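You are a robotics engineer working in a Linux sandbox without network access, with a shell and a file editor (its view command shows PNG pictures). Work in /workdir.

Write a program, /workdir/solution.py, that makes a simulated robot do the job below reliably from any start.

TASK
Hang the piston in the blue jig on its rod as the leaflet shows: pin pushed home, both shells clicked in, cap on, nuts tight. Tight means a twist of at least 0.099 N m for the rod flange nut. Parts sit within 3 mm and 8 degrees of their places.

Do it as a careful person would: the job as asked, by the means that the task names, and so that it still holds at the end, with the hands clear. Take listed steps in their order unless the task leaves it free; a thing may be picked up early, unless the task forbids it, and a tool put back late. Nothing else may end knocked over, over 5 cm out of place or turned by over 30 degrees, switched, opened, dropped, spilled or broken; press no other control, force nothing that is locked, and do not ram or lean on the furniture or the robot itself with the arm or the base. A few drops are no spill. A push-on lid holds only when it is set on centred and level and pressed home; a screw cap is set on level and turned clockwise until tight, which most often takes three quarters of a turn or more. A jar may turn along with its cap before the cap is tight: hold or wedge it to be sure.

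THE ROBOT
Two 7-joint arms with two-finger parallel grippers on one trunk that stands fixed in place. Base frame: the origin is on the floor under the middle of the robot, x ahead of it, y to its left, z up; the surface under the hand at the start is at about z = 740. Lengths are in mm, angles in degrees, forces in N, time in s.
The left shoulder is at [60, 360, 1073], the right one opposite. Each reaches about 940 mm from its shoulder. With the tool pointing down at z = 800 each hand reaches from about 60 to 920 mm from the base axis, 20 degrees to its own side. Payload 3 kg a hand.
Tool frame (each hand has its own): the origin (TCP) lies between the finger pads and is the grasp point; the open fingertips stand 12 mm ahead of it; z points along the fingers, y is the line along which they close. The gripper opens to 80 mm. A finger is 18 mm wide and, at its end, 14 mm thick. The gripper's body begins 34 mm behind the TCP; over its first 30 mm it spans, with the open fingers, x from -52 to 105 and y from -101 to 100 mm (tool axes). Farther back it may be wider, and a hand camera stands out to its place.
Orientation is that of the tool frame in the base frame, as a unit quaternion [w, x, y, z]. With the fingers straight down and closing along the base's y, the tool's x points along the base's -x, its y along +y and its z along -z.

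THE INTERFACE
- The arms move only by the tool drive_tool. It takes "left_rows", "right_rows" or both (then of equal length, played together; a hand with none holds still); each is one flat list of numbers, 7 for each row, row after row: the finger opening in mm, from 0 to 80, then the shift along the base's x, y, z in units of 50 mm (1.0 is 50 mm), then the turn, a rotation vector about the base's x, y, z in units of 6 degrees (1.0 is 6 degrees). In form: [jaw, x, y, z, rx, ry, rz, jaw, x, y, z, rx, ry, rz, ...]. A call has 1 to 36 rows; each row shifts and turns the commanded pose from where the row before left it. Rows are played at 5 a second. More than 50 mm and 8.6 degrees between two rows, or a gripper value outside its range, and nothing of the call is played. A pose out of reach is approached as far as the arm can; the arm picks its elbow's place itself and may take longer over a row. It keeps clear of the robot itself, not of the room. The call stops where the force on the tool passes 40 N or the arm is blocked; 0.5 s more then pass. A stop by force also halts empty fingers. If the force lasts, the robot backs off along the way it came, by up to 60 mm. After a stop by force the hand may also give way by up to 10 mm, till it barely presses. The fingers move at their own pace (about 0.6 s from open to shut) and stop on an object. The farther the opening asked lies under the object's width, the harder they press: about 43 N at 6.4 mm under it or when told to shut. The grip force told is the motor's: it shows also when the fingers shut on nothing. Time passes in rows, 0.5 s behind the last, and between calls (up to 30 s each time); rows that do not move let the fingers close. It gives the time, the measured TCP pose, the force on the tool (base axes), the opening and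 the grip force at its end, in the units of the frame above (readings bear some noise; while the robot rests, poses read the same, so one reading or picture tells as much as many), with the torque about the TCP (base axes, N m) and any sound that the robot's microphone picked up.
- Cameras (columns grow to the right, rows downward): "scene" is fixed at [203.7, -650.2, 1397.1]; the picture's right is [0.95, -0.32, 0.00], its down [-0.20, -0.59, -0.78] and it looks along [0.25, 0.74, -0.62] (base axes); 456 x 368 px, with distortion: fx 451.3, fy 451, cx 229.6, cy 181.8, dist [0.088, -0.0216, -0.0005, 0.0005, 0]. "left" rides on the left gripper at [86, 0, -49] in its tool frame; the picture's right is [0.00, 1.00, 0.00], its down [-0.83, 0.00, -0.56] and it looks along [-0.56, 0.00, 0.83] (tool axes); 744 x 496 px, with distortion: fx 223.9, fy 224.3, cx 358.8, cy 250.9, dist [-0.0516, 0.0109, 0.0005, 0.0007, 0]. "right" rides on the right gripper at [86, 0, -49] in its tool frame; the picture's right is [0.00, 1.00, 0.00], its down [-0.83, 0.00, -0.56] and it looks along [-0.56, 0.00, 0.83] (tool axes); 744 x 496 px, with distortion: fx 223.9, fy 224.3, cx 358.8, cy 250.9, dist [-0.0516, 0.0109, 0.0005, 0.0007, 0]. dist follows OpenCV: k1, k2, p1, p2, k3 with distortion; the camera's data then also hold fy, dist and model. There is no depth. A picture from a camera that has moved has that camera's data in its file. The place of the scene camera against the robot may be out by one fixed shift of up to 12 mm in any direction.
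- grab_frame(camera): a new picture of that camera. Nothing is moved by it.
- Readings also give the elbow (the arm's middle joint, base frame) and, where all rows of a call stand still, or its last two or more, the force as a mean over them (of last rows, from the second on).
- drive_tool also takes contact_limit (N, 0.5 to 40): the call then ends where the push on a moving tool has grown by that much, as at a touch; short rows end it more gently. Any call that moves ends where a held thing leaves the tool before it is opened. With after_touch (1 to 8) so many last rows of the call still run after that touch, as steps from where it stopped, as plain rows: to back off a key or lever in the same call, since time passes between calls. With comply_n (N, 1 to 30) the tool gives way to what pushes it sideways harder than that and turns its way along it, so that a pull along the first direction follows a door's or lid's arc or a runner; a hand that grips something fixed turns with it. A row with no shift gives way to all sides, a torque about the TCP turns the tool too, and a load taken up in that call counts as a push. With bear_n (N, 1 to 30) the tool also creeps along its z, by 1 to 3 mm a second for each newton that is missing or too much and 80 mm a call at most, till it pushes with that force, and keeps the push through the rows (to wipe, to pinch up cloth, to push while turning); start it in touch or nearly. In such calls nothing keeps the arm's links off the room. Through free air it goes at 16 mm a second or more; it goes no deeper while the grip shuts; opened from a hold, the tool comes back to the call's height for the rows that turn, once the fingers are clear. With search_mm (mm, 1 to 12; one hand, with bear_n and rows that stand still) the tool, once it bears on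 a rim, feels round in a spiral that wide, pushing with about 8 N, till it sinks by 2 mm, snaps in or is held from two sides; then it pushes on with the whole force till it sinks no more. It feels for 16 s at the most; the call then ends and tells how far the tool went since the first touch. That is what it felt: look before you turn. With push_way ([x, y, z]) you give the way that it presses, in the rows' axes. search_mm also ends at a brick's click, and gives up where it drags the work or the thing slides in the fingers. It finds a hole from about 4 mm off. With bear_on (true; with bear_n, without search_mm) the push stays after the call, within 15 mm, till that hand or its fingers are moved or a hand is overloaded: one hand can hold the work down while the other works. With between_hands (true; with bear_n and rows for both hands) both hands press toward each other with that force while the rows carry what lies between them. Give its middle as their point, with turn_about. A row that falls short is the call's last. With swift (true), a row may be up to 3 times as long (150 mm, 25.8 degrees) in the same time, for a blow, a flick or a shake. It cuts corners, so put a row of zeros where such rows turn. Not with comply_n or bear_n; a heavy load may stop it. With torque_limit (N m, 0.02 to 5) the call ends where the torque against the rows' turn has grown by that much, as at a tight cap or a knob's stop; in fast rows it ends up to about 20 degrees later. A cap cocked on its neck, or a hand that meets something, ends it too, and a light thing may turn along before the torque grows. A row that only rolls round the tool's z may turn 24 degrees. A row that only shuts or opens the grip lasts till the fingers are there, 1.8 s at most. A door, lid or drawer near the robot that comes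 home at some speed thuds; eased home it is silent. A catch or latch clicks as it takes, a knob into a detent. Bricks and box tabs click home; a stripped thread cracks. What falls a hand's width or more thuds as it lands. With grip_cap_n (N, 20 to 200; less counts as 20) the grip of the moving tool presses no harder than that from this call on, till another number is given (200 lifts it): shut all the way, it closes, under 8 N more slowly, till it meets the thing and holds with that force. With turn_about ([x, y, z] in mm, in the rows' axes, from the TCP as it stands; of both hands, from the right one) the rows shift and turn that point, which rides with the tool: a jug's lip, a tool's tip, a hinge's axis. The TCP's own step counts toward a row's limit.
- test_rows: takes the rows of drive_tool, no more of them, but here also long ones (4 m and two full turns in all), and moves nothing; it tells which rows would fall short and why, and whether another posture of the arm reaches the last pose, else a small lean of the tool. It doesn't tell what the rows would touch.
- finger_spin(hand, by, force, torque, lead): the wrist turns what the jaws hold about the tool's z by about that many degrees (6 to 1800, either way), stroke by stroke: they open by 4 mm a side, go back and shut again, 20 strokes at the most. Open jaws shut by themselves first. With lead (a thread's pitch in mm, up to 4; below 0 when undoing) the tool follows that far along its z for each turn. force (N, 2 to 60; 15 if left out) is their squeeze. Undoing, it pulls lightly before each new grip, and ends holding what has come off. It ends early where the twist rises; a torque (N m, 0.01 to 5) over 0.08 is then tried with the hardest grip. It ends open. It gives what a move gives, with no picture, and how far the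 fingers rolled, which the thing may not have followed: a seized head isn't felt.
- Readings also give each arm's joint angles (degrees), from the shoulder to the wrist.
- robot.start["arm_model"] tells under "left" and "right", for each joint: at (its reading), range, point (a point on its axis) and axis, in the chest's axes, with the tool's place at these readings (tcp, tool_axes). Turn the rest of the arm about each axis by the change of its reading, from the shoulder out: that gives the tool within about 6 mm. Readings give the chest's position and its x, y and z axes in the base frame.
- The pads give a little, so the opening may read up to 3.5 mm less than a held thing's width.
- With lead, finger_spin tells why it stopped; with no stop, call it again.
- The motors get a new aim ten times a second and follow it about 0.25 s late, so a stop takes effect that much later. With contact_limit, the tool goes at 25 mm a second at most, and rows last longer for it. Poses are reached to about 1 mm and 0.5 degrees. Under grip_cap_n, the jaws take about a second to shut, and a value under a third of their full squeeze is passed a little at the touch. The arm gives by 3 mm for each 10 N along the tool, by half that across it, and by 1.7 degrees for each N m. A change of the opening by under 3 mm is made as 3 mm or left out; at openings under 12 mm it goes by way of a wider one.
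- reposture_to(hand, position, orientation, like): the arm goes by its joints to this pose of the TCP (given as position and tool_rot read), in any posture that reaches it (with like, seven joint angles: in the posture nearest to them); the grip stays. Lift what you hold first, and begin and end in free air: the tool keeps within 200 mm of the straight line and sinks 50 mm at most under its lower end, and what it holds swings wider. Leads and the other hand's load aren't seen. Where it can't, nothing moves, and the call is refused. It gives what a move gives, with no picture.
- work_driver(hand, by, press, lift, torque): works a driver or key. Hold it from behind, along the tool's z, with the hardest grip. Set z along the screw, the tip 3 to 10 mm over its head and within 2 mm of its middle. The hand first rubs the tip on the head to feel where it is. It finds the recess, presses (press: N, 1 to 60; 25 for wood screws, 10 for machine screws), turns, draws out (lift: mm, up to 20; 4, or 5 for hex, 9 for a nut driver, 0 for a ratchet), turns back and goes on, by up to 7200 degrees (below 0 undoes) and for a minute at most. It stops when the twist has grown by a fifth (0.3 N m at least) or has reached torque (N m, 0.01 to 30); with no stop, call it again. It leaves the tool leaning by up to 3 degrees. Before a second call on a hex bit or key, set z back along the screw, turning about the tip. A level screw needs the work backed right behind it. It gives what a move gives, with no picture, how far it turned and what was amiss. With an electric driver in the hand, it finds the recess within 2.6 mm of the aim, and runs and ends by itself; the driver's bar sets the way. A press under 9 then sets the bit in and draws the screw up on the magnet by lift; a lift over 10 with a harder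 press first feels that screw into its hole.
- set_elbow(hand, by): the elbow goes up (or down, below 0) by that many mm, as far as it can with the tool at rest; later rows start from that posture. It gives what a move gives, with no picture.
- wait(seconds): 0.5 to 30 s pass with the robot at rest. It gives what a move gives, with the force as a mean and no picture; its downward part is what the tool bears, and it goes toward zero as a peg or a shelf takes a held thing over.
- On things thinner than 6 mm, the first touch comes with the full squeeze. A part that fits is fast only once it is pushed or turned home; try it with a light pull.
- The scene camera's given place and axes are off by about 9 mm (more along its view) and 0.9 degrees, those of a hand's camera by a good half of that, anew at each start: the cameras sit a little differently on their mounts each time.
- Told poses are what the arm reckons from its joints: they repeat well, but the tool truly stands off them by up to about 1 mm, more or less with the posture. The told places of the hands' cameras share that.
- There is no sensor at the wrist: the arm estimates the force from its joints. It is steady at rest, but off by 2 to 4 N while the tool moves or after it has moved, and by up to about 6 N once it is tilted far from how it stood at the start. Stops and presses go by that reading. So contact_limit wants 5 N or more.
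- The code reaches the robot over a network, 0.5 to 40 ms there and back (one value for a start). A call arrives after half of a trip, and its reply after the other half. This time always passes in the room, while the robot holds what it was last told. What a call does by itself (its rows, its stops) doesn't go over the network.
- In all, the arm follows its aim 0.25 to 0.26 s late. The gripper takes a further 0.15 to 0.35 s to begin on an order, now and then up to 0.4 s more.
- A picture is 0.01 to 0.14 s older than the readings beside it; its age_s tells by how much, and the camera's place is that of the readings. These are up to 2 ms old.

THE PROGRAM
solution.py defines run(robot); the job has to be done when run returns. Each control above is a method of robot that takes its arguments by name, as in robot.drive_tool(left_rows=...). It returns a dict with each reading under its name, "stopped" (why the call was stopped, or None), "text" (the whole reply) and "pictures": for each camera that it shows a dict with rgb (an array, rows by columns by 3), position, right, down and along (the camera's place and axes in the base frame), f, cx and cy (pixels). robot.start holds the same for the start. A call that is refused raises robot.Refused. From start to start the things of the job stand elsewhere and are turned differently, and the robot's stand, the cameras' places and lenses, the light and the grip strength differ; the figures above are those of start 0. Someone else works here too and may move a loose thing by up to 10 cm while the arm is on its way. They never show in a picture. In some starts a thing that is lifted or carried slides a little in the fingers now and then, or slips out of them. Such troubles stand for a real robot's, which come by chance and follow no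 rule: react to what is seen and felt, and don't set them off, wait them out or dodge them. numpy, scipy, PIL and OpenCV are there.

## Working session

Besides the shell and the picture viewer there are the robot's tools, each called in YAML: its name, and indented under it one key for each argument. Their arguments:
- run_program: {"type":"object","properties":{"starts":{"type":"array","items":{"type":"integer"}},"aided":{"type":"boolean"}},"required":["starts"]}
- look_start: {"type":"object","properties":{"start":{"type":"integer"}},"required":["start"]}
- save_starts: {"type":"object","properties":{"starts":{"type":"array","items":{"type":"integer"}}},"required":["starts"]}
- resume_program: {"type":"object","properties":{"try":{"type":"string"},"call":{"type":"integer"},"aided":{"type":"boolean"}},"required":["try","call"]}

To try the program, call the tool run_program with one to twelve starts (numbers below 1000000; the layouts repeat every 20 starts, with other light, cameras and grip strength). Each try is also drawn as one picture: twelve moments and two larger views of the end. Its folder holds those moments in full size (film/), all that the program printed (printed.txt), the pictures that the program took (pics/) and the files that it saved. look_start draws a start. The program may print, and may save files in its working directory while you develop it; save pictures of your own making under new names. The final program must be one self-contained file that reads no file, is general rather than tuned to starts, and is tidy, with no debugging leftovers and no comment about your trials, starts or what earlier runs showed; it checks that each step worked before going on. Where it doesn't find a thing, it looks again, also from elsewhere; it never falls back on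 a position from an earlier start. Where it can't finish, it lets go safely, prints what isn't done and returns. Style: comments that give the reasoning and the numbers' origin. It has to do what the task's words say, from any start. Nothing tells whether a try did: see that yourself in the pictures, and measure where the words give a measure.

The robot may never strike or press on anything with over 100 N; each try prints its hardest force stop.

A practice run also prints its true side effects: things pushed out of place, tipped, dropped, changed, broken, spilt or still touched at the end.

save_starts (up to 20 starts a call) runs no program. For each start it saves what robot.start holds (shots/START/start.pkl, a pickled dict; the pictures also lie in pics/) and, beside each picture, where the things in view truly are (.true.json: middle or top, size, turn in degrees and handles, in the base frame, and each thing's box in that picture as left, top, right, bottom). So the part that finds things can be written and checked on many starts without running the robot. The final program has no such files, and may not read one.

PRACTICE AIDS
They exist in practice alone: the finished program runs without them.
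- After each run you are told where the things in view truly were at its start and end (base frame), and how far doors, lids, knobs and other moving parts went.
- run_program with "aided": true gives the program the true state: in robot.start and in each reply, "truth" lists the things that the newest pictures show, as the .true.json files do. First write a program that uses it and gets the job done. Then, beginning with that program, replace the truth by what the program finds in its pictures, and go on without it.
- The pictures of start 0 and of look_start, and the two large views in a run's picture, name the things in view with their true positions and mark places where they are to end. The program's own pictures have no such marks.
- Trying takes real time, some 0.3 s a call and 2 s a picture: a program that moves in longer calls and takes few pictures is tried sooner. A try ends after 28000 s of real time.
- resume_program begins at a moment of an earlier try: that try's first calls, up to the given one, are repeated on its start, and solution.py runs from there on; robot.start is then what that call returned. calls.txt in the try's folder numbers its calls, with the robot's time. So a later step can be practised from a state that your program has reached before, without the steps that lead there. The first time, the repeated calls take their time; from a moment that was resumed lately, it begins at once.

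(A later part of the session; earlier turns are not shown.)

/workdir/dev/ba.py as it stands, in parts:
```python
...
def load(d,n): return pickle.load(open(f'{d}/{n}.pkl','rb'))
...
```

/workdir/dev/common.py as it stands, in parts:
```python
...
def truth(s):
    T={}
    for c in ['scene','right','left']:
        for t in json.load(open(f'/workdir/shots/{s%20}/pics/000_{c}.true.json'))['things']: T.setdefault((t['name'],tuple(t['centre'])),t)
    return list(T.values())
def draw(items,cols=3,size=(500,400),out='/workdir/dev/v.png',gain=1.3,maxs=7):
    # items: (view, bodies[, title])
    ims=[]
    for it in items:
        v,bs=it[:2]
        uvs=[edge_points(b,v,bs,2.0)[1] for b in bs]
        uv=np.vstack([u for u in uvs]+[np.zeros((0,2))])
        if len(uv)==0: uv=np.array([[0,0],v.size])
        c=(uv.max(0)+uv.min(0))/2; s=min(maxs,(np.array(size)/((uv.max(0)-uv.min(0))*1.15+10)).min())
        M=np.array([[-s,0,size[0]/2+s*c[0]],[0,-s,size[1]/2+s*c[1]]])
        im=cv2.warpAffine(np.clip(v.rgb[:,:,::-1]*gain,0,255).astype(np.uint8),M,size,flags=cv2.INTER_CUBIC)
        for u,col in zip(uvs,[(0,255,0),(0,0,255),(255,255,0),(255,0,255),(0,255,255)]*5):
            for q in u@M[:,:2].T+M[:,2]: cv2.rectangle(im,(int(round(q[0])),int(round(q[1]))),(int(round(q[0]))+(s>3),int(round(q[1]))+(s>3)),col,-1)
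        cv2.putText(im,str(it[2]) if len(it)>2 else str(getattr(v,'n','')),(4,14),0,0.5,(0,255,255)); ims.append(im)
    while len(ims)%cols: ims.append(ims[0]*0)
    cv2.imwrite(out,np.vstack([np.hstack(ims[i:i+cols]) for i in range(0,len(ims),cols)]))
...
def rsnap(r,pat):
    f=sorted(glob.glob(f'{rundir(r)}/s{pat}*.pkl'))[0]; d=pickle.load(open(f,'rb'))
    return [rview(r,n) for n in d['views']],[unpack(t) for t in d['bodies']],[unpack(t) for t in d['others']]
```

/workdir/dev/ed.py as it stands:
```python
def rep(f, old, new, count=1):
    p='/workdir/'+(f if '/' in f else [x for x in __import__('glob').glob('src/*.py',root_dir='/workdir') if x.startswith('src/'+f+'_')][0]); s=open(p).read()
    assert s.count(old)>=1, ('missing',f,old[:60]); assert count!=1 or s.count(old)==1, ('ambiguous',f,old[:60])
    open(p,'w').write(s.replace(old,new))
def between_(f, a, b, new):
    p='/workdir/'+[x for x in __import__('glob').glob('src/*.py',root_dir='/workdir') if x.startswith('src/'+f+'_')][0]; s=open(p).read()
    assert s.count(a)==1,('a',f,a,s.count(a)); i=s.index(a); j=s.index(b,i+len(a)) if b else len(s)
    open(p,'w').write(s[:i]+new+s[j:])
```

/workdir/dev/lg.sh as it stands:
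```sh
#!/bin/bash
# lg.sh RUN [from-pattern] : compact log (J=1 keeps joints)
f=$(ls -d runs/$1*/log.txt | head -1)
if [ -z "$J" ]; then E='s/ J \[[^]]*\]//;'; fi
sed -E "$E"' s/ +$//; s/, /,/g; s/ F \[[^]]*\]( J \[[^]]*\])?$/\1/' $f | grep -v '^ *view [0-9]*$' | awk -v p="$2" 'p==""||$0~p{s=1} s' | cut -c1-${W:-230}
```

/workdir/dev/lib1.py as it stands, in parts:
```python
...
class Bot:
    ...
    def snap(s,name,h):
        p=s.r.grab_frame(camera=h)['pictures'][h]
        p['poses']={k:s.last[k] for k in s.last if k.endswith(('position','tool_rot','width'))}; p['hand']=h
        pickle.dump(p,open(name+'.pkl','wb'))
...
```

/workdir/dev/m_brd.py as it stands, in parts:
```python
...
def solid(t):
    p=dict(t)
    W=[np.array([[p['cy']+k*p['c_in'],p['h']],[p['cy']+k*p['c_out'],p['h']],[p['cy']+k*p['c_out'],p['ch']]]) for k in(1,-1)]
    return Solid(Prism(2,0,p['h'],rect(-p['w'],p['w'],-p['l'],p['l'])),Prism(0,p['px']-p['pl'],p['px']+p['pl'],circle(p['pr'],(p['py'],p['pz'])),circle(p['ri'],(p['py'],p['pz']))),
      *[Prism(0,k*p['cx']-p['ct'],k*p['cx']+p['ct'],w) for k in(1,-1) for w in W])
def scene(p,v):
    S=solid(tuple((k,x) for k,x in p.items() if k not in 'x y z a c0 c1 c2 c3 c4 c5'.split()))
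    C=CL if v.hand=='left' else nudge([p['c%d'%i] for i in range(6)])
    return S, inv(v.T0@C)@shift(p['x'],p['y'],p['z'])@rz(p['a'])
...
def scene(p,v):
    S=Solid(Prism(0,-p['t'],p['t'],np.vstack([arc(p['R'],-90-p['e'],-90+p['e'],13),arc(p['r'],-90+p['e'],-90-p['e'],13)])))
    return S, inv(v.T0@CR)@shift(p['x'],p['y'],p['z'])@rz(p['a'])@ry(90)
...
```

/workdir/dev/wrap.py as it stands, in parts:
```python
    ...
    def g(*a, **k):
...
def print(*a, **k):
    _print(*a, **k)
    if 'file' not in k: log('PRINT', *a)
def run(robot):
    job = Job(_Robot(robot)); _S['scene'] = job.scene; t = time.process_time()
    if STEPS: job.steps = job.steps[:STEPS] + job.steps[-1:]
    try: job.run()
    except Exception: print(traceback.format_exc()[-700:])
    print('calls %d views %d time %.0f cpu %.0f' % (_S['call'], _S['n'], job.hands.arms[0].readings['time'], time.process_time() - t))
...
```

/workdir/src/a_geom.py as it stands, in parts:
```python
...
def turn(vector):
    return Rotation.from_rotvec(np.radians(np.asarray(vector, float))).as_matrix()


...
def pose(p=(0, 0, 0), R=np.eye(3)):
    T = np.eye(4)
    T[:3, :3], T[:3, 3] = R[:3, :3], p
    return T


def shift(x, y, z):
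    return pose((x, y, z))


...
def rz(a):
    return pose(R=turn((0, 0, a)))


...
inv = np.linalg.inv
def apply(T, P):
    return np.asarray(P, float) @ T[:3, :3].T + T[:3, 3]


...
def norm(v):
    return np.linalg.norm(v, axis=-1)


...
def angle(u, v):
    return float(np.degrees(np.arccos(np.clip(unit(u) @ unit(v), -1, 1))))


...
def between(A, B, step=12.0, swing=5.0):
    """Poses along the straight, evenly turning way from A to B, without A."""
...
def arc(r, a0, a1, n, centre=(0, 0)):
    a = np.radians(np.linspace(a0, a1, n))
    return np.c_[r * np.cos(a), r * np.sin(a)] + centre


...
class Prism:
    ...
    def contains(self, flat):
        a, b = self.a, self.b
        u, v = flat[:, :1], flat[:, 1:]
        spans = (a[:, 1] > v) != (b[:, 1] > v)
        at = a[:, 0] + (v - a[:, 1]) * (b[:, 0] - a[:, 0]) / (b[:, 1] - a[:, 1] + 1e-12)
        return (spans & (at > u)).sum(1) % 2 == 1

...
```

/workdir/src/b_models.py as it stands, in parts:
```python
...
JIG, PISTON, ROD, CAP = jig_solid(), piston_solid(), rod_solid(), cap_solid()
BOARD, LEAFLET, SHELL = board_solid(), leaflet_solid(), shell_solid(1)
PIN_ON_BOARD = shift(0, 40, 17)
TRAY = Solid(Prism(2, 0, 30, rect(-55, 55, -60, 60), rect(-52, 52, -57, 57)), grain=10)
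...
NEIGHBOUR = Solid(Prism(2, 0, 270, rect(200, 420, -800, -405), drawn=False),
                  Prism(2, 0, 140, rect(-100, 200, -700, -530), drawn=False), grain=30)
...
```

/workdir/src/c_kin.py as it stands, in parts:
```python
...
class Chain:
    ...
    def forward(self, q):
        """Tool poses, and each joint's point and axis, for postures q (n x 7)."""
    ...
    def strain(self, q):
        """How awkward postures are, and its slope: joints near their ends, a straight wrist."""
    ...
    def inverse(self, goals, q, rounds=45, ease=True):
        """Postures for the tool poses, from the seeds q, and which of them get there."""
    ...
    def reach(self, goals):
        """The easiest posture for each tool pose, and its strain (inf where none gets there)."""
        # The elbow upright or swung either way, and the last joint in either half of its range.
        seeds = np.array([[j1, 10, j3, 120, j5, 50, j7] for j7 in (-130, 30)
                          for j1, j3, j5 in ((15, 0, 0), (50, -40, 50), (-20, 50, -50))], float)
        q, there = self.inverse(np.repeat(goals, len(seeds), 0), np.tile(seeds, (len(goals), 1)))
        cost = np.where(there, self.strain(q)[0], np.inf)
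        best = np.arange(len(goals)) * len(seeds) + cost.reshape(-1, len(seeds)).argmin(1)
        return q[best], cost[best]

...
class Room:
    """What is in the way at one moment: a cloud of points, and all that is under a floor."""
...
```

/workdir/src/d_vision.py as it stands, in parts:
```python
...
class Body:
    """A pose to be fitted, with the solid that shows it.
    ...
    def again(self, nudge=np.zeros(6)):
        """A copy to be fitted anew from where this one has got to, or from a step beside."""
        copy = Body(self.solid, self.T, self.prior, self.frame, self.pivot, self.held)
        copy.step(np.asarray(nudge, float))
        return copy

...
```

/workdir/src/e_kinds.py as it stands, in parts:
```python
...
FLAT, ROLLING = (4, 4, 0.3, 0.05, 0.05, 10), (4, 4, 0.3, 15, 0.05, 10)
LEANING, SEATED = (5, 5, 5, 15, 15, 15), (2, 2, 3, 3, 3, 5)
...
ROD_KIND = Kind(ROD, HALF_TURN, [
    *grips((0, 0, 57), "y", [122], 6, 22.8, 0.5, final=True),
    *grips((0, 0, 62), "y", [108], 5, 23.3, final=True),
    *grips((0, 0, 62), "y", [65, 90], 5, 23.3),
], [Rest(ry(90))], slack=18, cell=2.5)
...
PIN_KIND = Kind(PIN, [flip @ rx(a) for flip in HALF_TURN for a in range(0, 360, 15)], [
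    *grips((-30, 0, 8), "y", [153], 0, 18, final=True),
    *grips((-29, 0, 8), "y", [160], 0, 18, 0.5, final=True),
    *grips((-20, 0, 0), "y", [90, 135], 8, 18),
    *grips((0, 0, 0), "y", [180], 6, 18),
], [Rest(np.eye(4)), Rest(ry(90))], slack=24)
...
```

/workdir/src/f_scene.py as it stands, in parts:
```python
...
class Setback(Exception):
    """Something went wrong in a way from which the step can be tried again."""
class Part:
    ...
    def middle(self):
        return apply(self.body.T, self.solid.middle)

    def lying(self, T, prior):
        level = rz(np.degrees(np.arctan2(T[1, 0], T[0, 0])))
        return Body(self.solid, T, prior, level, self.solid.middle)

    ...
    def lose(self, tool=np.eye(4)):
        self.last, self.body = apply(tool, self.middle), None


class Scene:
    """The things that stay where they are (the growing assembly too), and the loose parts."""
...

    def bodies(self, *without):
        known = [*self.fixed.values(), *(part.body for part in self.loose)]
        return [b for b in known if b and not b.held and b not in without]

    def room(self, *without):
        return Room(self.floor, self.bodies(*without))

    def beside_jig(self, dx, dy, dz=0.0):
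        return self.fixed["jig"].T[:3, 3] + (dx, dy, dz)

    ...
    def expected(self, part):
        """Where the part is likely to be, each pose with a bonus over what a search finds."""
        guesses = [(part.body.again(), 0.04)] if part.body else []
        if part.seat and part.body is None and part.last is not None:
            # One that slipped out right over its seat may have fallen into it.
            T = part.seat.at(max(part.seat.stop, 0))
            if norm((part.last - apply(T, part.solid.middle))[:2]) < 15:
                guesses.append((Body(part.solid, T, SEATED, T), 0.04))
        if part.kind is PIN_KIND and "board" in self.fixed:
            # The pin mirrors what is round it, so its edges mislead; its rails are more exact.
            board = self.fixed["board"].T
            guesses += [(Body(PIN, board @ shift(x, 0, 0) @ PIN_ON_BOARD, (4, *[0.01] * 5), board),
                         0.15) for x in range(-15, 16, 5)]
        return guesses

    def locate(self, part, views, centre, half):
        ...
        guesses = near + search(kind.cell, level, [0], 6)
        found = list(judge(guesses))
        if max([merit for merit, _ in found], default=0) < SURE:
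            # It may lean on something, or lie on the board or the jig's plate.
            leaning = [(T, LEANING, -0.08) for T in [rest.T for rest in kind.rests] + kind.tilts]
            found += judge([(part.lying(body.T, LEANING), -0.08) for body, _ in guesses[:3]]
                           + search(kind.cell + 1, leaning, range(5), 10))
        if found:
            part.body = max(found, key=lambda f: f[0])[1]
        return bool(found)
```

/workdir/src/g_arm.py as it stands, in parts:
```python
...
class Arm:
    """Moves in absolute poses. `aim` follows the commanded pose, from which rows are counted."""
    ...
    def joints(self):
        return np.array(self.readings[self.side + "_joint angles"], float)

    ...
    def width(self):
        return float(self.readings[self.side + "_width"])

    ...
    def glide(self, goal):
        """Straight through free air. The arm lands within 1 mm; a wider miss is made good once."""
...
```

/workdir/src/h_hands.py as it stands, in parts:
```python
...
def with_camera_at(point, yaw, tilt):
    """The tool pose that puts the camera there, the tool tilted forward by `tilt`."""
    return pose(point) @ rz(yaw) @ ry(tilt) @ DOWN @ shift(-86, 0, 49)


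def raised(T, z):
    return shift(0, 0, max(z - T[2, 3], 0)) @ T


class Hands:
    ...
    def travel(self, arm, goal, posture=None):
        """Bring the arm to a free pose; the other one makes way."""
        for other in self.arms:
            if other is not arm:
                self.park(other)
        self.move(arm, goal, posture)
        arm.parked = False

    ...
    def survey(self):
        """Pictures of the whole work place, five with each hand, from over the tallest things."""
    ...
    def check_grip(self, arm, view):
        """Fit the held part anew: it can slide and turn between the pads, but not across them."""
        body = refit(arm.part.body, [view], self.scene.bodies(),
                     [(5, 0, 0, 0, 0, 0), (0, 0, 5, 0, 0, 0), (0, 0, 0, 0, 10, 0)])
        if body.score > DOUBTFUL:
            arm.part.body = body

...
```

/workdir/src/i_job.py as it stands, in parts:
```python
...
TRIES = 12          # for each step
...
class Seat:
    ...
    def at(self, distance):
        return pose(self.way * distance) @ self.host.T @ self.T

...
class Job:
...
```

run_program:
  starts: [1,2]
  aided: true

```text
start 1: the program ran to its end; ended at 211 s after 130 calls; force stops 0; side effects: none; picture: runs/023_start1/film.png
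truly, at the start (base frame, mm): short connecting rod middle [677.0, 221.0, 751.0], turned -164.0 degrees; short wrist pin middle [656.0, -84.0, 757.0], turned -95.0 degrees; rod cap middle [517.0, -42.0, 754.0], turned -2.0 degrees; copper bearing shell middle [526.0, -141.0, 749.0], turned 108.0 degrees; silver bearing shell middle [473.0, -197.0, 749.0], turned 134.0 degrees; rod flange nut middle [453.0, 111.0, 746.0], turned -67.0 degrees; rod flange nut middle [785.0, -118.0, 746.0], turned -13.0 degrees; shell board middle [652.0, -124.0, 751.0], turned 175.0 degrees; scrap tray middle [680.0, -380.0, 755.0], turned -90.0 degrees; new piston middle [650.0, 50.0, 779.0], turned -180.0 degrees; wear plate middle [500.0, -495.0, 743.0], turned -90.0 degrees
truly, at the end (base frame, mm): short connecting rod middle [545.0, 259.0, 751.0], turned -152.0 degrees; short wrist pin middle [656.0, -84.0, 757.0], turned -95.0 degrees; rod cap middle [517.0, -42.0, 754.0], turned -2.0 degrees; copper bearing shell middle [526.0, -141.0, 749.0], turned 108.0 degrees; silver bearing shell middle [473.0, -197.0, 749.0], turned 134.0 degrees; rod flange nut middle [453.0, 111.0, 746.0], turned -67.0 degrees; rod flange nut middle [785.0, -118.0, 746.0], turned -13.0 degrees; wear plate middle [500.0, -495.0, 743.0], turned -90.0 degrees; pump cover middle [500.0, -645.0, 755.0], turned -90.0 degrees; hex key middle [500.0, -785.0, 788.0], turned -90.0 degrees
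Setback: the rod slipped out of the fingers
Setback: there is no clear way for the left arm
Setback: the work is not as it was left
Setback: the rod slipped out of the fingers
Not done: stand the rod in the piston; push the pin home; click the copper shell into the rod; click the silver shell into the cap; put the cap on; tighten the first nut; turn the piston square again; tighten the second nut; turn the piston square again
calls 130 views 32 time 211 cpu 81

start 2: the program ran to its end; ended at 295 s after 192 calls; force stops 0; side effects: none; picture: runs/023_start2/film.png
truly, at the start (base frame, mm): short connecting rod middle [380.0, 157.0, 751.0], turned -94.0 degrees; short wrist pin middle [414.0, -87.0, 757.0], turned -83.0 degrees; rod cap middle [523.0, 169.0, 754.0], turned -108.0 degrees; copper bearing shell middle [302.0, 68.0, 749.0], turned -92.0 degrees; silver bearing shell middle [559.0, -94.0, 749.0], turned -49.0 degrees; rod flange nut middle [319.0, -184.0, 746.0], turned 50.0 degrees; rod flange nut middle [336.0, -144.0, 746.0], turned -173.0 degrees; shell board middle [419.0, -127.0, 751.0], turned -173.0 degrees; leaflet middle [704.0, 46.0, 873.0], turned -89.0 degrees; new piston middle [450.0, 50.0, 779.0], turned -180.0 degrees; scrap tray middle [480.0, -380.0, 755.0], turned -90.0 degrees
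truly, at the end (base frame, mm): short connecting rod middle [320.0, 198.0, 751.0], turned 126.0 degrees; short wrist pin middle [414.0, -87.0, 757.0], turned -83.0 degrees; rod cap middle [523.0, 169.0, 754.0], turned -108.0 degrees; copper bearing shell middle [302.0, 68.0, 749.0], turned -92.0 degrees; silver bearing shell middle [559.0, -94.0, 749.0], turned -49.0 degrees; rod flange nut middle [319.0, -184.0, 746.0], turned 50.0 degrees; rod flange nut middle [336.0, -144.0, 746.0], turned -173.0 degrees; wear plate middle [300.0, -495.0, 743.0], turned -90.0 degrees; pump cover middle [300.0, -645.0, 755.0], turned -90.0 degrees; hex key middle [300.0, -785.0, 788.0], turned -90.0 degrees; cover screw middle [412.0, -710.0, 766.0], turned -90.0 degrees; new gear middle [465.0, -717.0, 783.0], turned -90.0 degrees; scrap tray middle [480.0, -380.0, 755.0], turned -90.0 degrees; key block middle [300.0, -785.0, 760.0], turned -90.0 degrees; cover screw middle [412.0, -780.0, 766.0], turned -90.0 degrees; gear block middle [440.0, -745.0, 755.0], turned -90.0 degrees
Setback: there is no room to grip the rod
Setback: there is no room to grip the rod
Setback: there is no room to grip the rod
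Setback: there is no room to grip the rod
Not done: stand the rod in the piston; push the pin home; click the copper shell into the rod; click the silver shell into the cap; put the cap on; tighten the first nut; turn the piston square again; tighten the second nut; turn the piston square again
calls 192 views 53 time 295 cpu 107
```

```bash
cd /workdir && J=1 W=200 dev/lg.sh 023_start1 fit_rod | head -120; echo; W=170 dev/lg.sh 023_start2 fit_rod | grep -v '^ *#' | head -24
```

```text
=== fit_rod
 APPROACH rod to_go [13.3]
  #31 t64 l drive [279.9,519.8,1099.8] w 40.8 J [-18,-56,-14,159,-12,77,-24]
  #32 t66 r repos [492.8,-297.1,1035.8] w 80.0 J [6,-16,4,141,-7,56,1]
  #33 t68 r repos [280.0,-520.4,1100.0] w 80.0 J [-18,-56,-14,159,-12,77,-24]
  #34 t70 l repos [476.1,367.9,954.4] w 40.8 J [-5,-11,7,150,-13,44,38]
  #35 t73 l repos [673.2,216.4,809.8] w 40.8 J [0,37,13,109,-13,36,71]
  #37 t74 l drive [671.5,219.5,800.3] w 40.8 J [-6,39,20,108,-21,36,36]
  locate rod half (25,25): [677.0,221.7,751.2] up [-1.0,-0.0,-0.0] score 0.63  TRUE-est [-0.0,-0.7,-0.2] tilt 90 yaw -164.0
  #39 t76 l drive [670.7,219.7,875.6] w 40.8 J [-8,30,23,110,-16,43,33]
  #40 t79 l repos [677.5,224.4,875.4] w 40.8 J [-13,34,26,104,-10,50,-44]
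  #41 t81 l repos [682.9,228.9,875.2] w 40.8 J [-17,38,29,99,-3,57,-121]
  #42 t82 l drive [683.5,228.9,808.7] w 40.8 J [-15,45,27,98,-5,51,-121]
  #44 t84 l drive [685.8,223.7,798.8] w 40.8 J [-13,51,29,88,-18,65,-150]
  locate rod half (25,25): [676.3,221.4,752.0] up [-1.0,-0.0,0.0] score 0.53  TRUE-est [0.7,-0.4,-1.0] tilt 90 yaw -164.0
 PICK rod left grip 2 cost 12.2 [671.9,220.7,756.7] tilt 18 yaw -171
  #46 t86 l drive [685.2,223.0,799.9] w 40.8 J [-13,51,29,88,-18,64,-150]
  #47 t89 l drive{'contact_limit': 8.0} [672.4,221.1,756.3] w 40.8 J [-12,54,28,90,-20,60,-149]
  #48 t90 l drive [672.4,221.1,756.1] w 22.4 J [-12,54,28,90,-20,60,-149]
  #49 t91 l drive [671.8,220.4,801.3] w 0.0 F [0.4,0.9,0.3] J [-14,49,30,92,-18,62,-149]  stopped in row 2 (left hand): the held thing left the tool; the commanded pose is now the measured one  SETBAC
PRINT Setback: the rod slipped out of the fingers
RECOVER
=== fit_rod
 LOOK_AROUND
  #50 t92 l drive [671.9,220.2,801.2] w 79.6 J [-14,49,30,92,-18,63,-149]
  #51 t95 l repos [687.1,220.8,829.2] w 79.6 J [-1,48,16,82,-7,74,-69]
  #52 t98 l repos [703.2,221.2,857.2] w 79.6 J [9,50,2,72,3,83,10]
  #54 t100 l repos [682.3,248.1,857.1] w 79.6 J [10,34,-6,104,36,53,56]
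  #56 t102 l repos [678.2,239.4,858.5] w 79.6 J [9,33,0,104,12,50,1]
  #57 t104 l repos [673.0,232.0,860.5] w 79.6 J [6,30,6,108,-11,44,-55]
 locate rod half (150,150): [674.3,220.3,751.5] up [-1.0,0.0,0.0] score 0.68  TRUE-est [0.7,-0.3,-0.5] tilt 90 yaw -164.0
 APPROACH rod to_go [13.3]
  #59 t106 l drive [672.8,231.6,860.5] w 40.8 J [7,30,6,108,-11,44,-55]
  #60 t108 l repos [676.8,229.3,834.3] w 40.8 J [8,36,3,103,4,49,-4]
  #61 t110 l repos [680.0,227.8,809.1] w 40.8 J [8,40,0,99,19,52,46]
  #63 t112 l drive [683.6,221.6,799.8] w 40.8 J [8,46,3,89,4,62,18]
  locate rod half (25,25): [674.9,220.6,750.5] up [-1.0,0.0,-0.0] score 0.69  TRUE-est [0.1,-0.6,0.5] tilt 90 yaw -164.0
 PICK rod left grip 1 cost 13.2 [670.5,219.8,755.2] tilt 18 yaw 10
  #65 t113 l drive [684.4,222.3,798.6] w 40.8 J [8,46,3,89,4,62,18]
  #66 t116 l drive{'contact_limit': 8.0} [670.4,220.1,754.9] w 40.8 J [8,49,3,91,5,57,18]
  #67 t117 l drive [670.3,220.1,754.6] w 22.8 J [8,49,3,91,5,57,18]
  #68 t118 l drive [670.1,220.1,798.8] w 22.8 J [8,44,4,93,5,60,18]
 CHOSE to fit the rod: left #0 cost 4.4 [646.6,49.5,845.2] tilt 72 yaw -0
 HOP FAILED to [646.6,49.5,886.2] tilt 72 yaw -0
 #69 t119 l drive [670.6,219.7,850.0] w 22.8 J [8,39,4,93,5,65,18]
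 #70 t122 l repos [419.1,200.3,1079.9] w 22.8 J [12,-28,12,145,6,63,19]
 HOP FAILED to [646.6,49.5,886.2] tilt 72 yaw -0
PRINT Setback: there is no clear way for the left arm
RECOVER
 PUT DOWN rod
  drop cost 13.7 at [456.5,236.5,751.2] tool tilt 18 yaw 20 up [-1.0,0.0,0.0]
  #71 t124 l repos [515.8,258.3,800.3] w 22.8 J [10,23,0,132,13,42,19]
  refit rod held score 0.69 moved [-3.4,-0.1,-1.7] [-0.2,0.5,-0.0] at [523.8,260.8,796.9] TRUE-est [-0.8,0.2,0.1] tilt 90 yaw 154.0
  #73 t126 l drive [513.1,257.1,781.5] w 22.8 J [10,25,1,132,14,39,18]
  #74 t128 l drive{'contact_limit': 8.0} [512.6,257.7,759.0] w 22.8 J [10,28,1,131,15,37,18]
  #75 t130 l drive{'contact_limit': 8.0} [512.3,256.8,754.5] w 22.8 F [0.2,0.0,-2.2] J [10,29,1,131,15,36,18]  stopped in row 8 (left hand): the force on the too
  #76 t131 l drive [512.3,256.8,754.5] w 30.8 J [10,29,1,131,15,36,18]
  #77 t132 l drive [525.4,262.2,797.0] w 30.8 J [10,24,0,130,13,42,19]
=== fit_rod
 APPROACH rod to_go [13.3]
  #78 t133 l drive [525.5,262.0,797.2] w 41.6 J [10,24,0,130,13,42,19]
  #79 t134 l drive [524.9,261.5,822.3] w 41.6 J [10,20,0,130,13,45,19]
  #80 t136 l repos [524.9,264.7,822.8] w 41.6 J [-14,21,22,132,6,41,-48]
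  #81 t139 l repos [525.6,267.9,822.6] w 41.6 J [-38,25,43,137,-1,32,-116]
  #82 t140 l drive [525.4,267.7,808.3] w 41.6 J [-36,27,41,137,-3,31,-115]
  #84 t141 l drive [528.8,262.9,798.6] w 41.6 J [-34,32,41,129,-19,44,-139]
  locate rod half (25,25): [519.2,259.0,751.4] up [-1.0,0.0,0.0] score 0.57  TRUE-est [0.8,0.0,-0.4] tilt 90 yaw -154.0
 PICK rod left grip 2 cost 12.1 [515.0,257.5,756.2] tilt 18 yaw -160
  #86 t142 l drive [528.1,262.4,798.6] w 41.6 J [-34,32,41,129,-18,44,-139]
  #87 t145 l drive{'contact_limit': 8.0} [515.0,257.2,756.3] w 41.6 J [-30,37,37,130,-23,39,-136]
  #88 t147 l drive [514.9,257.3,756.0] w 22.4 J [-30,37,37,130,-23,39,-136]
  #89 t148 l drive [514.5,257.8,800.1] w 22.4 J [-35,31,42,132,-18,43,-138]
 CHOSE to fit the rod: left #0 cost 3.3 [646.1,49.5,845.3] tilt 72 yaw 180
 #90 t150 l drive [514.5,257.1,1000.5] w 22.4 J [-48,0,58,128,10,69,-156]
 #91 t153 l repos [581.2,152.4,1000.7] w 22.4 J [-2,18,35,109,-36,77,-99]
 #92 t155 l repos [646.7,46.4,1000.9] w 22.4 J [41,27,2,106,-82,73,-50]
 #93 t156 l drive [647.7,46.4,921.7] w 22.4 J [42,35,1,104,-84,72,-43]
 #95 t157 l drive [647.2,46.4,960.9] w 22.4 J [41,31,2,106,-83,73,-46]
 #96 t159 l repos [645.7,49.7,961.8] w 22.4 J [35,20,-2,121,-129,41,-31]
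 #97 t160 l drive [646.3,49.0,886.4] w 22.4 J [35,29,-1,119,-134,47,-23]
 refit rod held score 0.69 moved [1.8,-0.1,-0.4] [-0.1,-0.1,-0.5] at [651.9,48.7,893.9] TRUE-est [-0.9,0.3,0.1] tilt 0 yaw 0.0
 refit piston  score 0.32 moved [-0.1,-0.0,-0.0] [0.0,-0.0,-0.2] at [650.6,49.5,778.3] TRUE-est [-0.6,0.5,0.7] tilt 0 yaw -180.0
PRINT Setback: the work is not as it was left
RECOVER
 PUT DOWN rod
  drop cost 13.7 at [476.5,236.5,751.0] tool tilt 18 yaw -161 up [-1.0,0.0,0.0]
  #99 t163 l drive [645.9,49.4,1000.8] w 22.4 J [34,15,-2,121,-126,39,-36]
  #100 t165 l repos [590.1,153.7,1000.4] w 22.4 J [3,10,30,122,-56,62,-88]
  #101 t168 l repos [533.8,257.7,1000.8] w 22.4 J [-44,4,53,124,6,69,-153]
  #102 t170 l drive [534.0,257.3,800.9] w 22.4 J [-31,32,39,128,-17,44,-140]
  refit rod held score 0.45 moved [1.0,0.3,3.4] [-0.2,-1.8,0.3] at [540.2,259.0,792.7] TRUE-est [3.8,2.0,1.3] tilt 93 yaw -156.0
  #104 t171 l drive [534.1,257.2,786.3] w 22.4 J [-30,33,37,128,-19,41,-139]
  #105 t173 l drive{'contact_limit': 8.0} [533.8,258.0,763.1] w 22.4 J [-28,36,35,128,-22,39,-137]
  #106 t175 l drive{'contact_limit': 8.0} [534.9,257.8,757.8] w 22.4 J [-27,37,34,127,-22,38,-137]
  #107 t176 l drive [534.8,257.9,758.0] w 30.4 J [-27,37,34,127,-22,39,-137]
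  #108 t177 l drive [546.0,262.2,798.3] w 30.4 J [-30,33,38,126,-18,44,-139]
=== fit_rod
 APPROACH rod to_go [13.3]
  #109 t179 l drive [546.0,262.1,798.3] w 41.2 J [-30,33,38,126,-18,44,-139]
  #110 t180 l drive [546.0,262.1,823.3] w 41.2 J [-32,29,40,127,-16,46,-141]
  #111 t182 l repos [547.0,266.1,823.5] w 41.2 J [-22,28,29,124,0,51,-81]
  #112 t184 l repos [547.3,269.4,823.3] w 41.2 J [-13,26,17,124,17,52,-22]
  #113 t186 l repos [548.2,273.9,823.1] w 41.2 J [-4,24,7,126,33,51,36]
  #114 t187 l drive [548.2,273.8,804.1] w 41.2 J [-4,27,7,125,34,49,35]
  #116 t188 l drive [555.4,265.4,794.2] w 41.2 J [0,34,7,113,11,63,18]
  locate rod half (25,25): [544.1,260.9,750.7] up [-1.0,0.01,-0.01] score 0.66 LEAN TRUE-est [-0.1,0.1,0.3] tilt 90 yaw -155.0 (cpu 5s)
  #118 t194 l drive [555.1,265.6,818.9] w 41.2 J [0,31,7,113,11,65,19]
  #119 t196 l repos [548.8,260.7,819.1] w 41.2 J [-22,30,33,121,-17,55,-26]
  #120 t198 l repos [541.7,255.4,818.8] w 41.2 J [-44,32,52,135,-47,34,-76]
  #121 t199 l drive [541.2,255.9,810.5] w 41.2 J [-43,33,50,134,-48,34,-75]
  #123 t200 l drive [538.8,258.2,800.5] w 41.2 J [-47,38,53,134,-56,36,-110]
  locate rod half (25,25): [543.3,260.4,750.2] up [-1.0,-0.0,0.0] score 0.58 LEAN TRUE-est [0.7,0.6,0.8] tilt 90 yaw -155.0
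 PICK rod left grip 5 cost 22.0 [537.6,258.4,755.1] tilt 0 yaw -161
  #125 t202 l drive [536.9,258.1,799.8] w 41.2 J [-48,38,54,134,-58,35,-109]
  #126 t205 l drive{'contact_limit': 8.0} [537.8,258.2,755.5] w 41.2 J [-42,43,46,132,-65,33,-105]
  #127 t206 l drive [537.8,258.2,755.5] w 22.8 J [-42,43,46,131,-65,33,-105]
  #128 t207 l drive [537.1,257.9,800.9] w 0.0 F [-0.3,0.2,0.3] J [-47,37,53,134,-57,35,-109]  stopped in row 2 (left hand): the held thing left the tool; the commanded pose is now the measured one  SE
PRINT Setback: the rod slipped out of the fingers
=== stand_back
 RECOVER

=== fit_rod
 APPROACH rod to_go [13.1]
  locate rod half (25,25): [377.1,156.6,750.7] up [-1.0,-0.0,0.0] score 0.63  TRUE-est [2.9,0.4,0.3] tilt 90 yaw -94.0
 PICK rod right grip 5 cost 21.9 [371.1,157.0,755.7] tilt 0 yaw 176
 PUT DOWN rod
  drop cost 14.2 at [285.3,258.3,751.0] tool tilt 0 yaw 120 up [-1.0,0.0,0.0]
  refit rod held score 0.64 moved [1.1,-0.1,0.2] [-0.3,-0.0,-0.3] at [318.9,198.9,796.0] TRUE-est [2.1,-1.9,1.0] tilt 90 yaw 143.0
 APPROACH rod to_go [13.1]
  locate rod half (25,25): [320.6,197.6,750.3] up [-1.0,0.0,-0.0] score 0.67  TRUE-est [-0.6,0.4,0.7] tilt 90 yaw 126.0
  locate rod half (25,25): [318.6,198.9,750.4] up [-1.0,0.0,0.0] score 0.63  TRUE-est [1.4,-0.9,0.6] tilt 90 yaw 126.0
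 PICK rod right grip 5 cost 21.7 [315.6,204.1,755.4] tilt 0 yaw 120
 PUT DOWN rod
  drop cost 14.2 at [285.3,258.3,751.0] tool tilt 0 yaw 120 up [-1.0,0.0,0.0]
  refit rod held score 0.63 moved [0.4,-0.1,-0.2] [-0.2,-0.0,-0.1] at [318.9,199.1,797.1] TRUE-est [2.1,-1.1,0.9] tilt 90 yaw 153.0
 APPROACH rod to_go [13.1]
  locate rod half (25,25): [320.1,197.6,750.6] up [-1.0,0.0,-0.0] score 0.58  TRUE-est [-0.1,0.4,0.4] tilt 90 yaw 126.0
  locate rod half (25,25): [320.2,198.1,750.1] up [-1.0,-0.0,-0.0] score 0.66  TRUE-est [-0.2,-0.1,0.9] tilt 90 yaw 126.0
  locate rod half (25,25): [318.6,199.1,750.7] up [-1.0,-0.0,0.0] score 0.55  TRUE-est [1.4,-1.1,0.3] tilt 90 yaw 126.0
  locate rod half (25,25): [320.3,198.0,750.1] up [-1.0,-0.0,0.0] score 0.65  TRUE-est [-0.3,-0.0,0.9] tilt 90 yaw 126.0
PRINT Setback: there is no room to grip the rod
RECOVER
=== fit_rod
 APPROACH rod to_go [13.1]
  locate rod half (25,25): [318.3,199.1,750.6] up [-1.0,-0.0,0.0] score 0.56  TRUE-est [1.7,-1.1,0.4] tilt 90 yaw 126.0
```

```bash
cd /workdir && ls runs/023_start1/s*refit* && cat > dev/snap.py <<'EOF'
# snap.py RUN pat [pat..]: overlay of the fitted bodies on the snapshot's views
exec(open('/workdir/dev/common.py').read())
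items=[]
for pat in sys.argv[2:]:
    vs,bs,os_=rsnap(sys.argv[1],pat)
    items+=[(v,bs[:1],f'{pat} v{v.n}',os_) for v in vs[-3:]]
draw(items,cols=min(3,len(items)),size=(520,440))
EOF
sed -i 's/uvs=\[edge_points(b,v,bs,2.0)\[1\] for b in bs\]/uvs=[edge_points(b,v,list(bs)+list(it[3] if len(it)>3 else []),2.0)[1] for b in bs]/' dev/common.py; python3 dev/snap.py 023_start1 026_refit_piston 026_refit_rod 027_refit_rod
```

```text
runs/023_start1/s023_refit_rod_held.pkl
runs/023_start1/s027_refit_piston.pkl
runs/023_start1/s027_refit_rod_held.pkl
runs/023_start1/s028_refit_rod_held.pklTraceback (most recent call last):
  File "/workdir/dev/snap.py", line 5, in <module>
    vs,bs,os_=rsnap(sys.argv[1],pat)
              ~~~~~^^^^^^^^^^^^^^^^^
  File "<string>", line 45, in rsnap
IndexError: list index out of range
```

```bash
cd /workdir && python3 dev/snap.py 023_start1 027_refit_piston 027_refit_rod 028_refit_rod
```

```text
(no output)
```

View /workdir/dev/v.png

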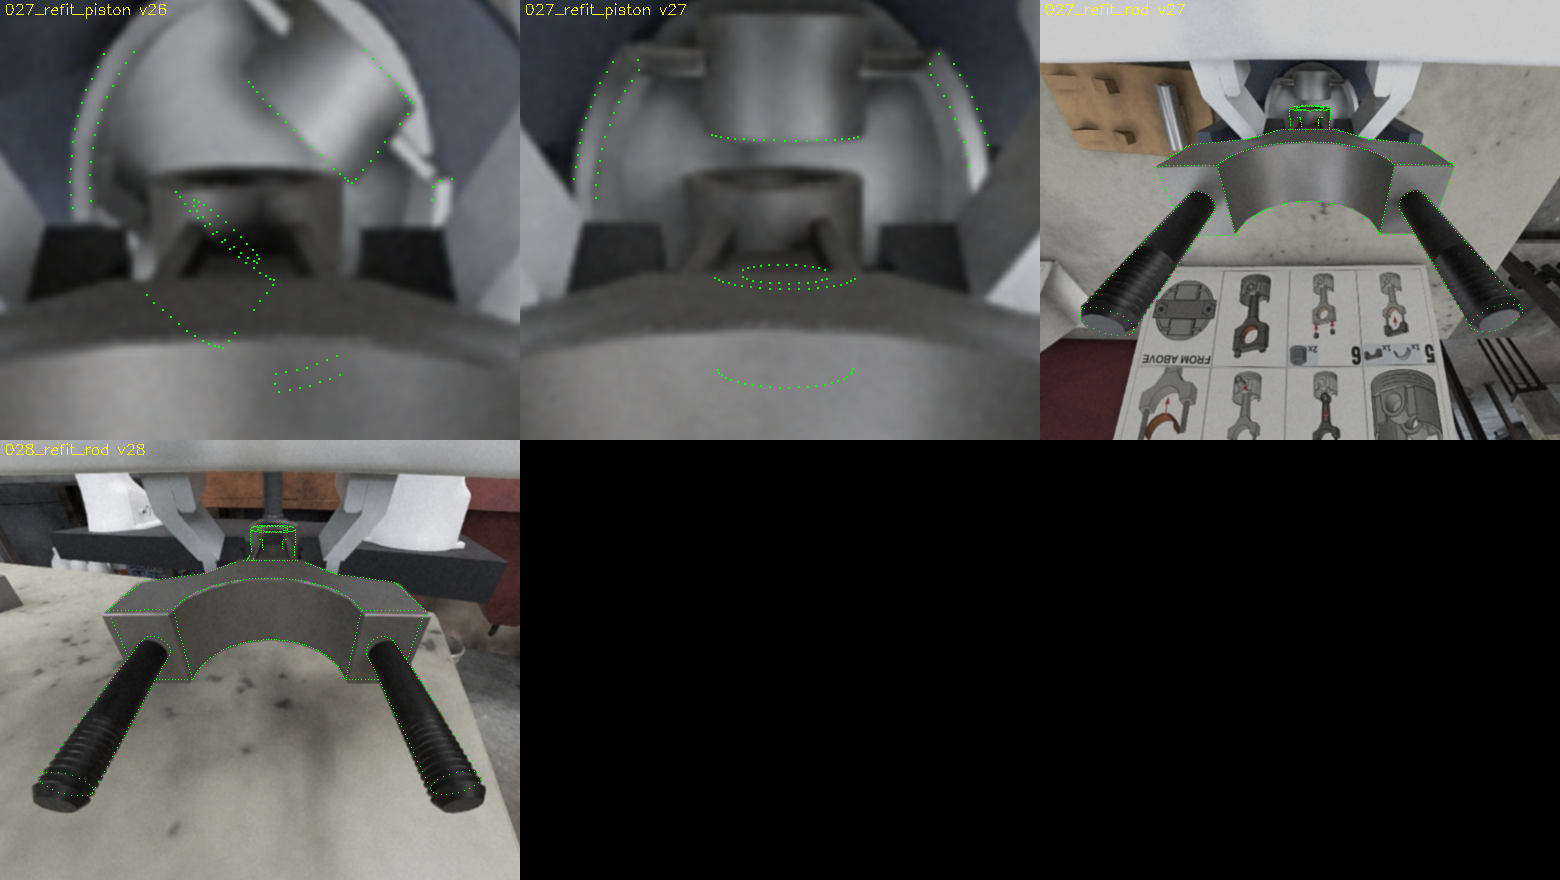

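```bash
cd /workdir && python3 - <<'EOF'
exec(open('/workdir/dev/ed.py').read())
between_('f','    def bodies(self','    def beside_jig','''    def bodies(self, *without):
        known = [*self.fixed.values(), *(part.body for part in self.loose)]
        return [b for b in known if b and b not in without]

    def room(self, *without):
        return Room(self.floor, [b for b in self.bodies(*without) if not b.held])

''')
rep('h','''        body = refit(arm.part.body, [view], self.scene.bodies(),
                     [(5, 0, 0, 0, 0, 0), (0, 0, 5, 0, 0, 0), (0, 0, 0, 0, 10, 0)])
''','''        slides = [(x, 0, z, 0, 0, 0) for r in (3.5, 7) for x, z in arc(r, 0, 135, 4)]
        body = refit(arm.part.body, [view], self.scene.bodies(arm.part.body),
                     [*slides, (0, 0, 0, 0, 10, 0)])
''')
rep('f','guesses = [(part.body.again(), 0.04)] if part.body else []','''guesses = []
        if part.body:
            guesses.append((part.body.again(), -0.06 if part.body.leans else 0.04))''')
rep('f','''            part.body = max(found, key=lambda f: f[0])[1]
''','''            body = part.body = max(found, key=lambda f: f[0])[1]
            # The pictures' heights are good to 1 mm; what the part lies on is known better.
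            lowest, start = (apply(T, part.solid.skin)[:, 2].min() for T in (body.T, body.home))
            body.T[2, 3] += max(self.floor, start if body.prior[2] < 1 else lowest) - lowest
''')
rep('f','-0.06 if part.body.leans else 0.04','0.04 if part.body.prior[2] < LEANING[2] else -0.06')
rep('c','cost = np.where(there, self.strain(q)[0], np.inf)','''cost = self.strain(q)[0]
        cost[~there | (cost > 1.5)] = np.inf    # beyond that the joints leave no room to work''')
rep('c','''for j7 in (-130, 30)
                          for j1, j3, j5 in ((15, 0, 0), (50, -40, 50), (-20, 50, -50))], float)''','''for j7 in (-130, 30)
                          for j1, j3, j5 in ((15, 0, 0), (50, -40, 50), (10, 30, -80))], float)''')
EOF
cat > dev/mock.py <<'EOF'
# mock.py STARTS [seed] [slip prob]: planning only, perfect vision, kinematic robot
import sys,os
src=open('/workdir/dev/common.py').read(); exec(src)
import io,contextlib,traceback
st0=pickle.load(open('/workdir/shots/0/start.pkl','rb'))
rng=np.random.default_rng(int(sys.argv[2]) if len(sys.argv)>2 else 0); SLIP=float(sys.argv[3]) if len(sys.argv)>3 else 0
V=int(os.environ.get('V',0)); L=[]; S={}
def log(*a):
    L.append(' '.join(str(x) for x in a))
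    if V: print(L[-1],file=sys.stderr)
def tl(T): return '%s t%.0f y%.0f'%(T[:3,3].round().astype(int).tolist(),angle(T[:3,2],(0,0,-1)),np.degrees(np.arctan2(-T[1,0],-T[0,0])))
class Rob:
    Refused=KeyError
    def __init__(s): s.start=dict(st0)
def setarm(a,T,q,w=None):
    x,y,z,ww=Rotation.from_matrix(T[:3,:3]).as_quat(); r=a.readings; h=a.side
    r[h+'_position']=T[:3,3].tolist(); r[h+'_tool_rot']=[ww,x,y,z]; r[h+'_joint angles']=q
    if w is not None: r[h+'_width']=w
def call(a,control,**k):
    S['calls']+=1; T=a.tool; q=a.joints; stop=''
    if control=='reposture_to':
        w,*v=k['orientation']; T=pose(k['position'],Rotation.from_quat([*v,w]).as_matrix()); q,ok=a.chain.inverse(T[None],np.array([k['like']]),20,ease=False); q=q[0]
        if not ok[0]: log('REPOSTURE unreachable',tl(T)); return 'refused'
        setarm(a,T,q)
    elif control=='finger_spin':
        setarm(a,shift(0,0,-3)@T,q,20); return 'the torque asked for'
    else:
        rows=np.reshape(k[a.side+'_rows'],(-1,7)); d=rows[:,1:4].sum(0)*50; w=rows[:,4:].sum(0)*6
        G=pose(T[:3,3]+d,turn(w)@T[:3,:3])
        if norm(d)+norm(w)>0:
            for P in between(T,G,40,10):
                q,ok=a.chain.inverse(P[None],q[None],10); q=q[0]
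            if not ok[0]: log('SHORT',a.side,tl(G),q.round()); G=a.chain.forward(q[None])[0][0]
            S['worst']=max(S['worst'],a.chain.strain(q[None])[0][0])
        jaw=rows[0,0]; setarm(a,G,q,max(jaw,S['grip']) if jaw==0 else jaw)
        if jaw>0: S['grip']=0
        if k.get('contact_limit',0)>20: a.heard+='snap'
        if a.part and 'contact_limit' not in k and d[2]>30 and rng.random()<SLIP:
            part,a.part,a.aim=a.part,None,a.tool; part.lose(a.tool); setarm(a,G,q,0); S['grip']=0; raise Setback('slip '+part.name)
    return stop
Arm.call=call
Arm.look=lambda a:None
_pick=Hands.pick
def pick(h,p,o):
    S['grip']=p.kind.width[o.index]; S['picks'].append(p.name[0]+o.arm.side[0]); log('PICK',p.name,o.arm.side,'grip',o.index//len(p.kind.twins),'cost %.1f'%o.cost,tl(o.tool)); _pick(h,p,o)
Hands.pick=pick
_ch=Hands.choose
def choose(h,p,*a): o=_ch(h,p,*a); log('CHOSE',p,o.arm.side,o.index,'cost %.1f'%o.cost,tl(o.tool),o.posture.round()); return o
Hands.choose=choose
_hop=Hands.hop
def hop(h,a,g,q):
    r=_hop(h,a,g,q)
    if not r: log('HOPFAIL',a.side,tl(a.aim),a.joints.round(),'->',tl(g),None if q is None else q.round())
    return r
Hands.hop=hop
Hands.check_grip=lambda *a:None
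def refit(b,*a): b.score=.6; return b
def dropped(sc,part,at):
    for k in range(200):
        rest=part.kind.rests[rng.integers(len(part.kind.rests))]
        T=shift(*(np.r_[at[:2]+rng.normal(0,8+k,2),740]))@rz(rng.uniform(0,360))@rest.T
        P=apply(T,part.solid.skin); r=sc.room()
        inside=any(p.contains(apply(inv(b.T),P)[:,:2]).any() for b in sc.fixed.values() for p in b.solid.prisms if p.floor)
        if not inside and r.tree.query(P)[0].min()>4: return part.lying(T,rest.prior)
def locate(sc,part,views,centre,half):
    if part.body is None: part.body=dropped(sc,part,part.last); log('lies',part.name,part.middle.round(),part.body.T[2,:3].round(1))
    return True
Scene.locate=locate
LAY=json.load(open('/workdir/dev/layouts.json'))
def look_over(j):
    sc=j.scene; t=LAY[str(S['start']%20)]; P=shift(*t['piston'],740); sc.floor=740.
    sc.fixed={'jig':Body(JIG,P),'piston':Body(PISTON,P@shift(0,0,43)),'neighbour':Body(NEIGHBOUR,P),'tray':Body(TRAY,P@shift(30,-430,0)),
      'leaflet':Body(LEAFLET,shift(*t['leaflet'][:2],740)@rz(t['leaflet'][2])@shift(-98,0,0)),'board':Body(BOARD,shift(*t['board'][:2],740)@rz(t['board'][2]))}
    for p in sc.loose:
        if p.kind is PIN_KIND: T=sc.fixed['board'].T@PIN_ON_BOARD
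        else:
            x,y,a=t[p.name]; T=shift(x,y,740)@rz(a if p.kind is ROD_KIND and not len(sys.argv)>2 else rng.uniform(0,360))@p.kind.rests[0].T
        p.body=p.lying(T,FLAT)
    for a in j.hands.arms: a.glide(raised(a.aim,1080))
    j.hands.travel(j.hands.arms[0],with_camera_at((520,80,1170),0,20)); j.hands.survey()
Job.look_over=look_over
for s in eval(sys.argv[1]):
    L.clear(); S.update(start=s,calls=0,grip=0,picks=[],worst=0); t0=time.time(); out=io.StringIO()
    try:
        with contextlib.redirect_stdout(sys.stderr if V else out): j=Job(Rob()); TRIES=6+10*bool(SLIP); j.run()
    except Exception: out.write(traceback.format_exc()[-600:])
    msgs=[l for l in out.getvalue().splitlines() if 'slip' not in l]; cnt={m:msgs.count(m) for m in msgs}
    print(s,'calls',S['calls'],'%.0fs'%(time.time()-t0),' '.join(S['picks']),'worst %.1f'%S['worst'],'|',' | '.join('%dx %s'%(c,m[:70]) for m,c in cnt.items() if not m.startswith('Done')),flush=True)
    for l in [l for l in L if l.startswith(('HOPFAIL','SHORT','REPOST'))][:3]: print('     ',l)
EOF
python3 - <<'EOF'
exec(open('/workdir/dev/common.py').read())
out={}
for s in range(20):
    T=truth(s); g=lambda n:[t for t in T if t['name'].endswith(n)]
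    d={'piston':g('piston')[0]['centre'][:2]}
    lf=g('leaflet'); d['leaflet']=[*lf[0]['centre'][:2],lf[0]['yaw']+90] if lf else [d['piston'][0]+260,d['piston'][1],0]
    b=g('shell board')[0]; d['board']=[*b['centre'][:2],b['yaw']+180]
    for k,n in (('rod','connecting rod'),('cap','rod cap'),('copper shell','copper bearing shell'),('silver shell','silver bearing shell')):
        t=g(n); d[k]=[*t[0]['centre'][:2],t[0]['yaw']] if t else print('missing',s,k)
    n=g('nut'); 
    if len(n)<2: print('nuts',s,len(n))
    d['first nut']=[*n[0]['centre'][:2],0]; d['second nut']=[*n[-1]['centre'][:2],0]
    out[s]=d
json.dump(out,open('/workdir/dev/layouts.json','w')); print(out[0])
EOF
V=1 timeout 500 python3 dev/mock.py "[1]" 2>&1 | cut -c1-200
```

```text
{'piston': [500.0, 0.0], 'leaflet': [798.0, 22.0, 8.0], 'board': [610.0, -153.0, 354.0], 'rod': [406.0, 174.0, -149.0], 'cap': [593.0, 78.0, -42.0], 'copper shell': [570.0, -300.0, 143.0], 'silver shell': [342.0, 44.0, 119.0], 'first nut': [326.0, -141.0, 0], 'second nut': [453.0, -159.0, 0]}
PICK rod left grip 5 cost 21.7 [683, 223, 756] t0 y16
Setback: the fingers missed the rod
PICK rod left grip 4 cost 21.7 [683, 223, 756] t0 y-164
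Setback: the fingers missed the rod
PICK rod left grip 5 cost 24.7 [683, 223, 756] t0 y16
Setback: the fingers missed the rod
PICK rod left grip 4 cost 24.7 [683, 223, 756] t0 y-164
Setback: the fingers missed the rod
PICK rod left grip 5 cost 27.7 [683, 223, 756] t0 y16
Setback: the fingers missed the rod
PICK rod left grip 4 cost 27.7 [683, 223, 756] t0 y-164
Setback: the fingers missed the rod
Not done: stand the rod in the piston; push the pin home; click the copper shell into the rod; click the silver shell into the cap; put the cap on; tighten the first nut; turn the piston square again;
1 calls 82 4s rl rl rl rl rl rl worst 0.1 | 
```

```bash
cd /workdir && sed -i "s/        if jaw>0: S\['grip'\]=0/        if jaw>0 and S.get('shut'): S['grip']=0\n        S['shut']=jaw==0/; s/S\['grip'\]=p.kind.width\[o.index\];/S['grip']=p.kind.width[o.index]; S['shut']=0;/" dev/mock.py && V=1 timeout 500 python3 dev/mock.py "[1]" 2>&1 | cut -c1-200
```

```text
PICK rod left grip 5 cost 21.7 [683, 223, 756] t0 y16
PICK rod left grip 2 cost 11.9 [659, 256, 756] t18 y-100
CHOSE fit the rod left 0 cost 3.4 [645, 50, 846] t72 y-180 [  35.   34.   -1.  118. -136.   49.  -20.]
PICK pin right grip 2 cost 15.0 [684, -87, 765] t20 y175
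CHOSE fit the pin right 26 cost 2.8 [600, 54, 790] t36 y10 [ 63.  52. -23.  89. -22.  51.  57.]
CHOSE push the pin right 0 cost 3.4 [604, 70, 790] t27 y-0 [ 24.  46.  16. 100. -69.  28.  93.]
PICK copper shell right grip 8 cost 33.2 [525, -133, 759] t0 y97
PICK copper shell left grip 6 cost 23.2 [469, -100, 762] t48 y180
PICK copper shell left grip 0 cost 12.5 [488, -123, 764] t11 y-70
CHOSE fit the copper shell left 0 cost 3.9 [650, 29, 908] t0 y-90 [ 18.  33.  13.  97.  -9.  51. -55.]
Setback: there is no room to press the copper shell
Setback: there is no room to press the copper shell
Setback: there is no room to press the copper shell
Setback: there is no room to press the copper shell
Setback: there is no room to press the copper shell
Setback: there is no room to press the copper shell
Not done: click the copper shell into the rod; click the silver shell into the cap; put the cap on; tighten the first nut; turn the piston square again; tighten the second nut; turn the piston square 
1 calls 151 9s rl rl pr cr cl cl worst 1.3 | 
```

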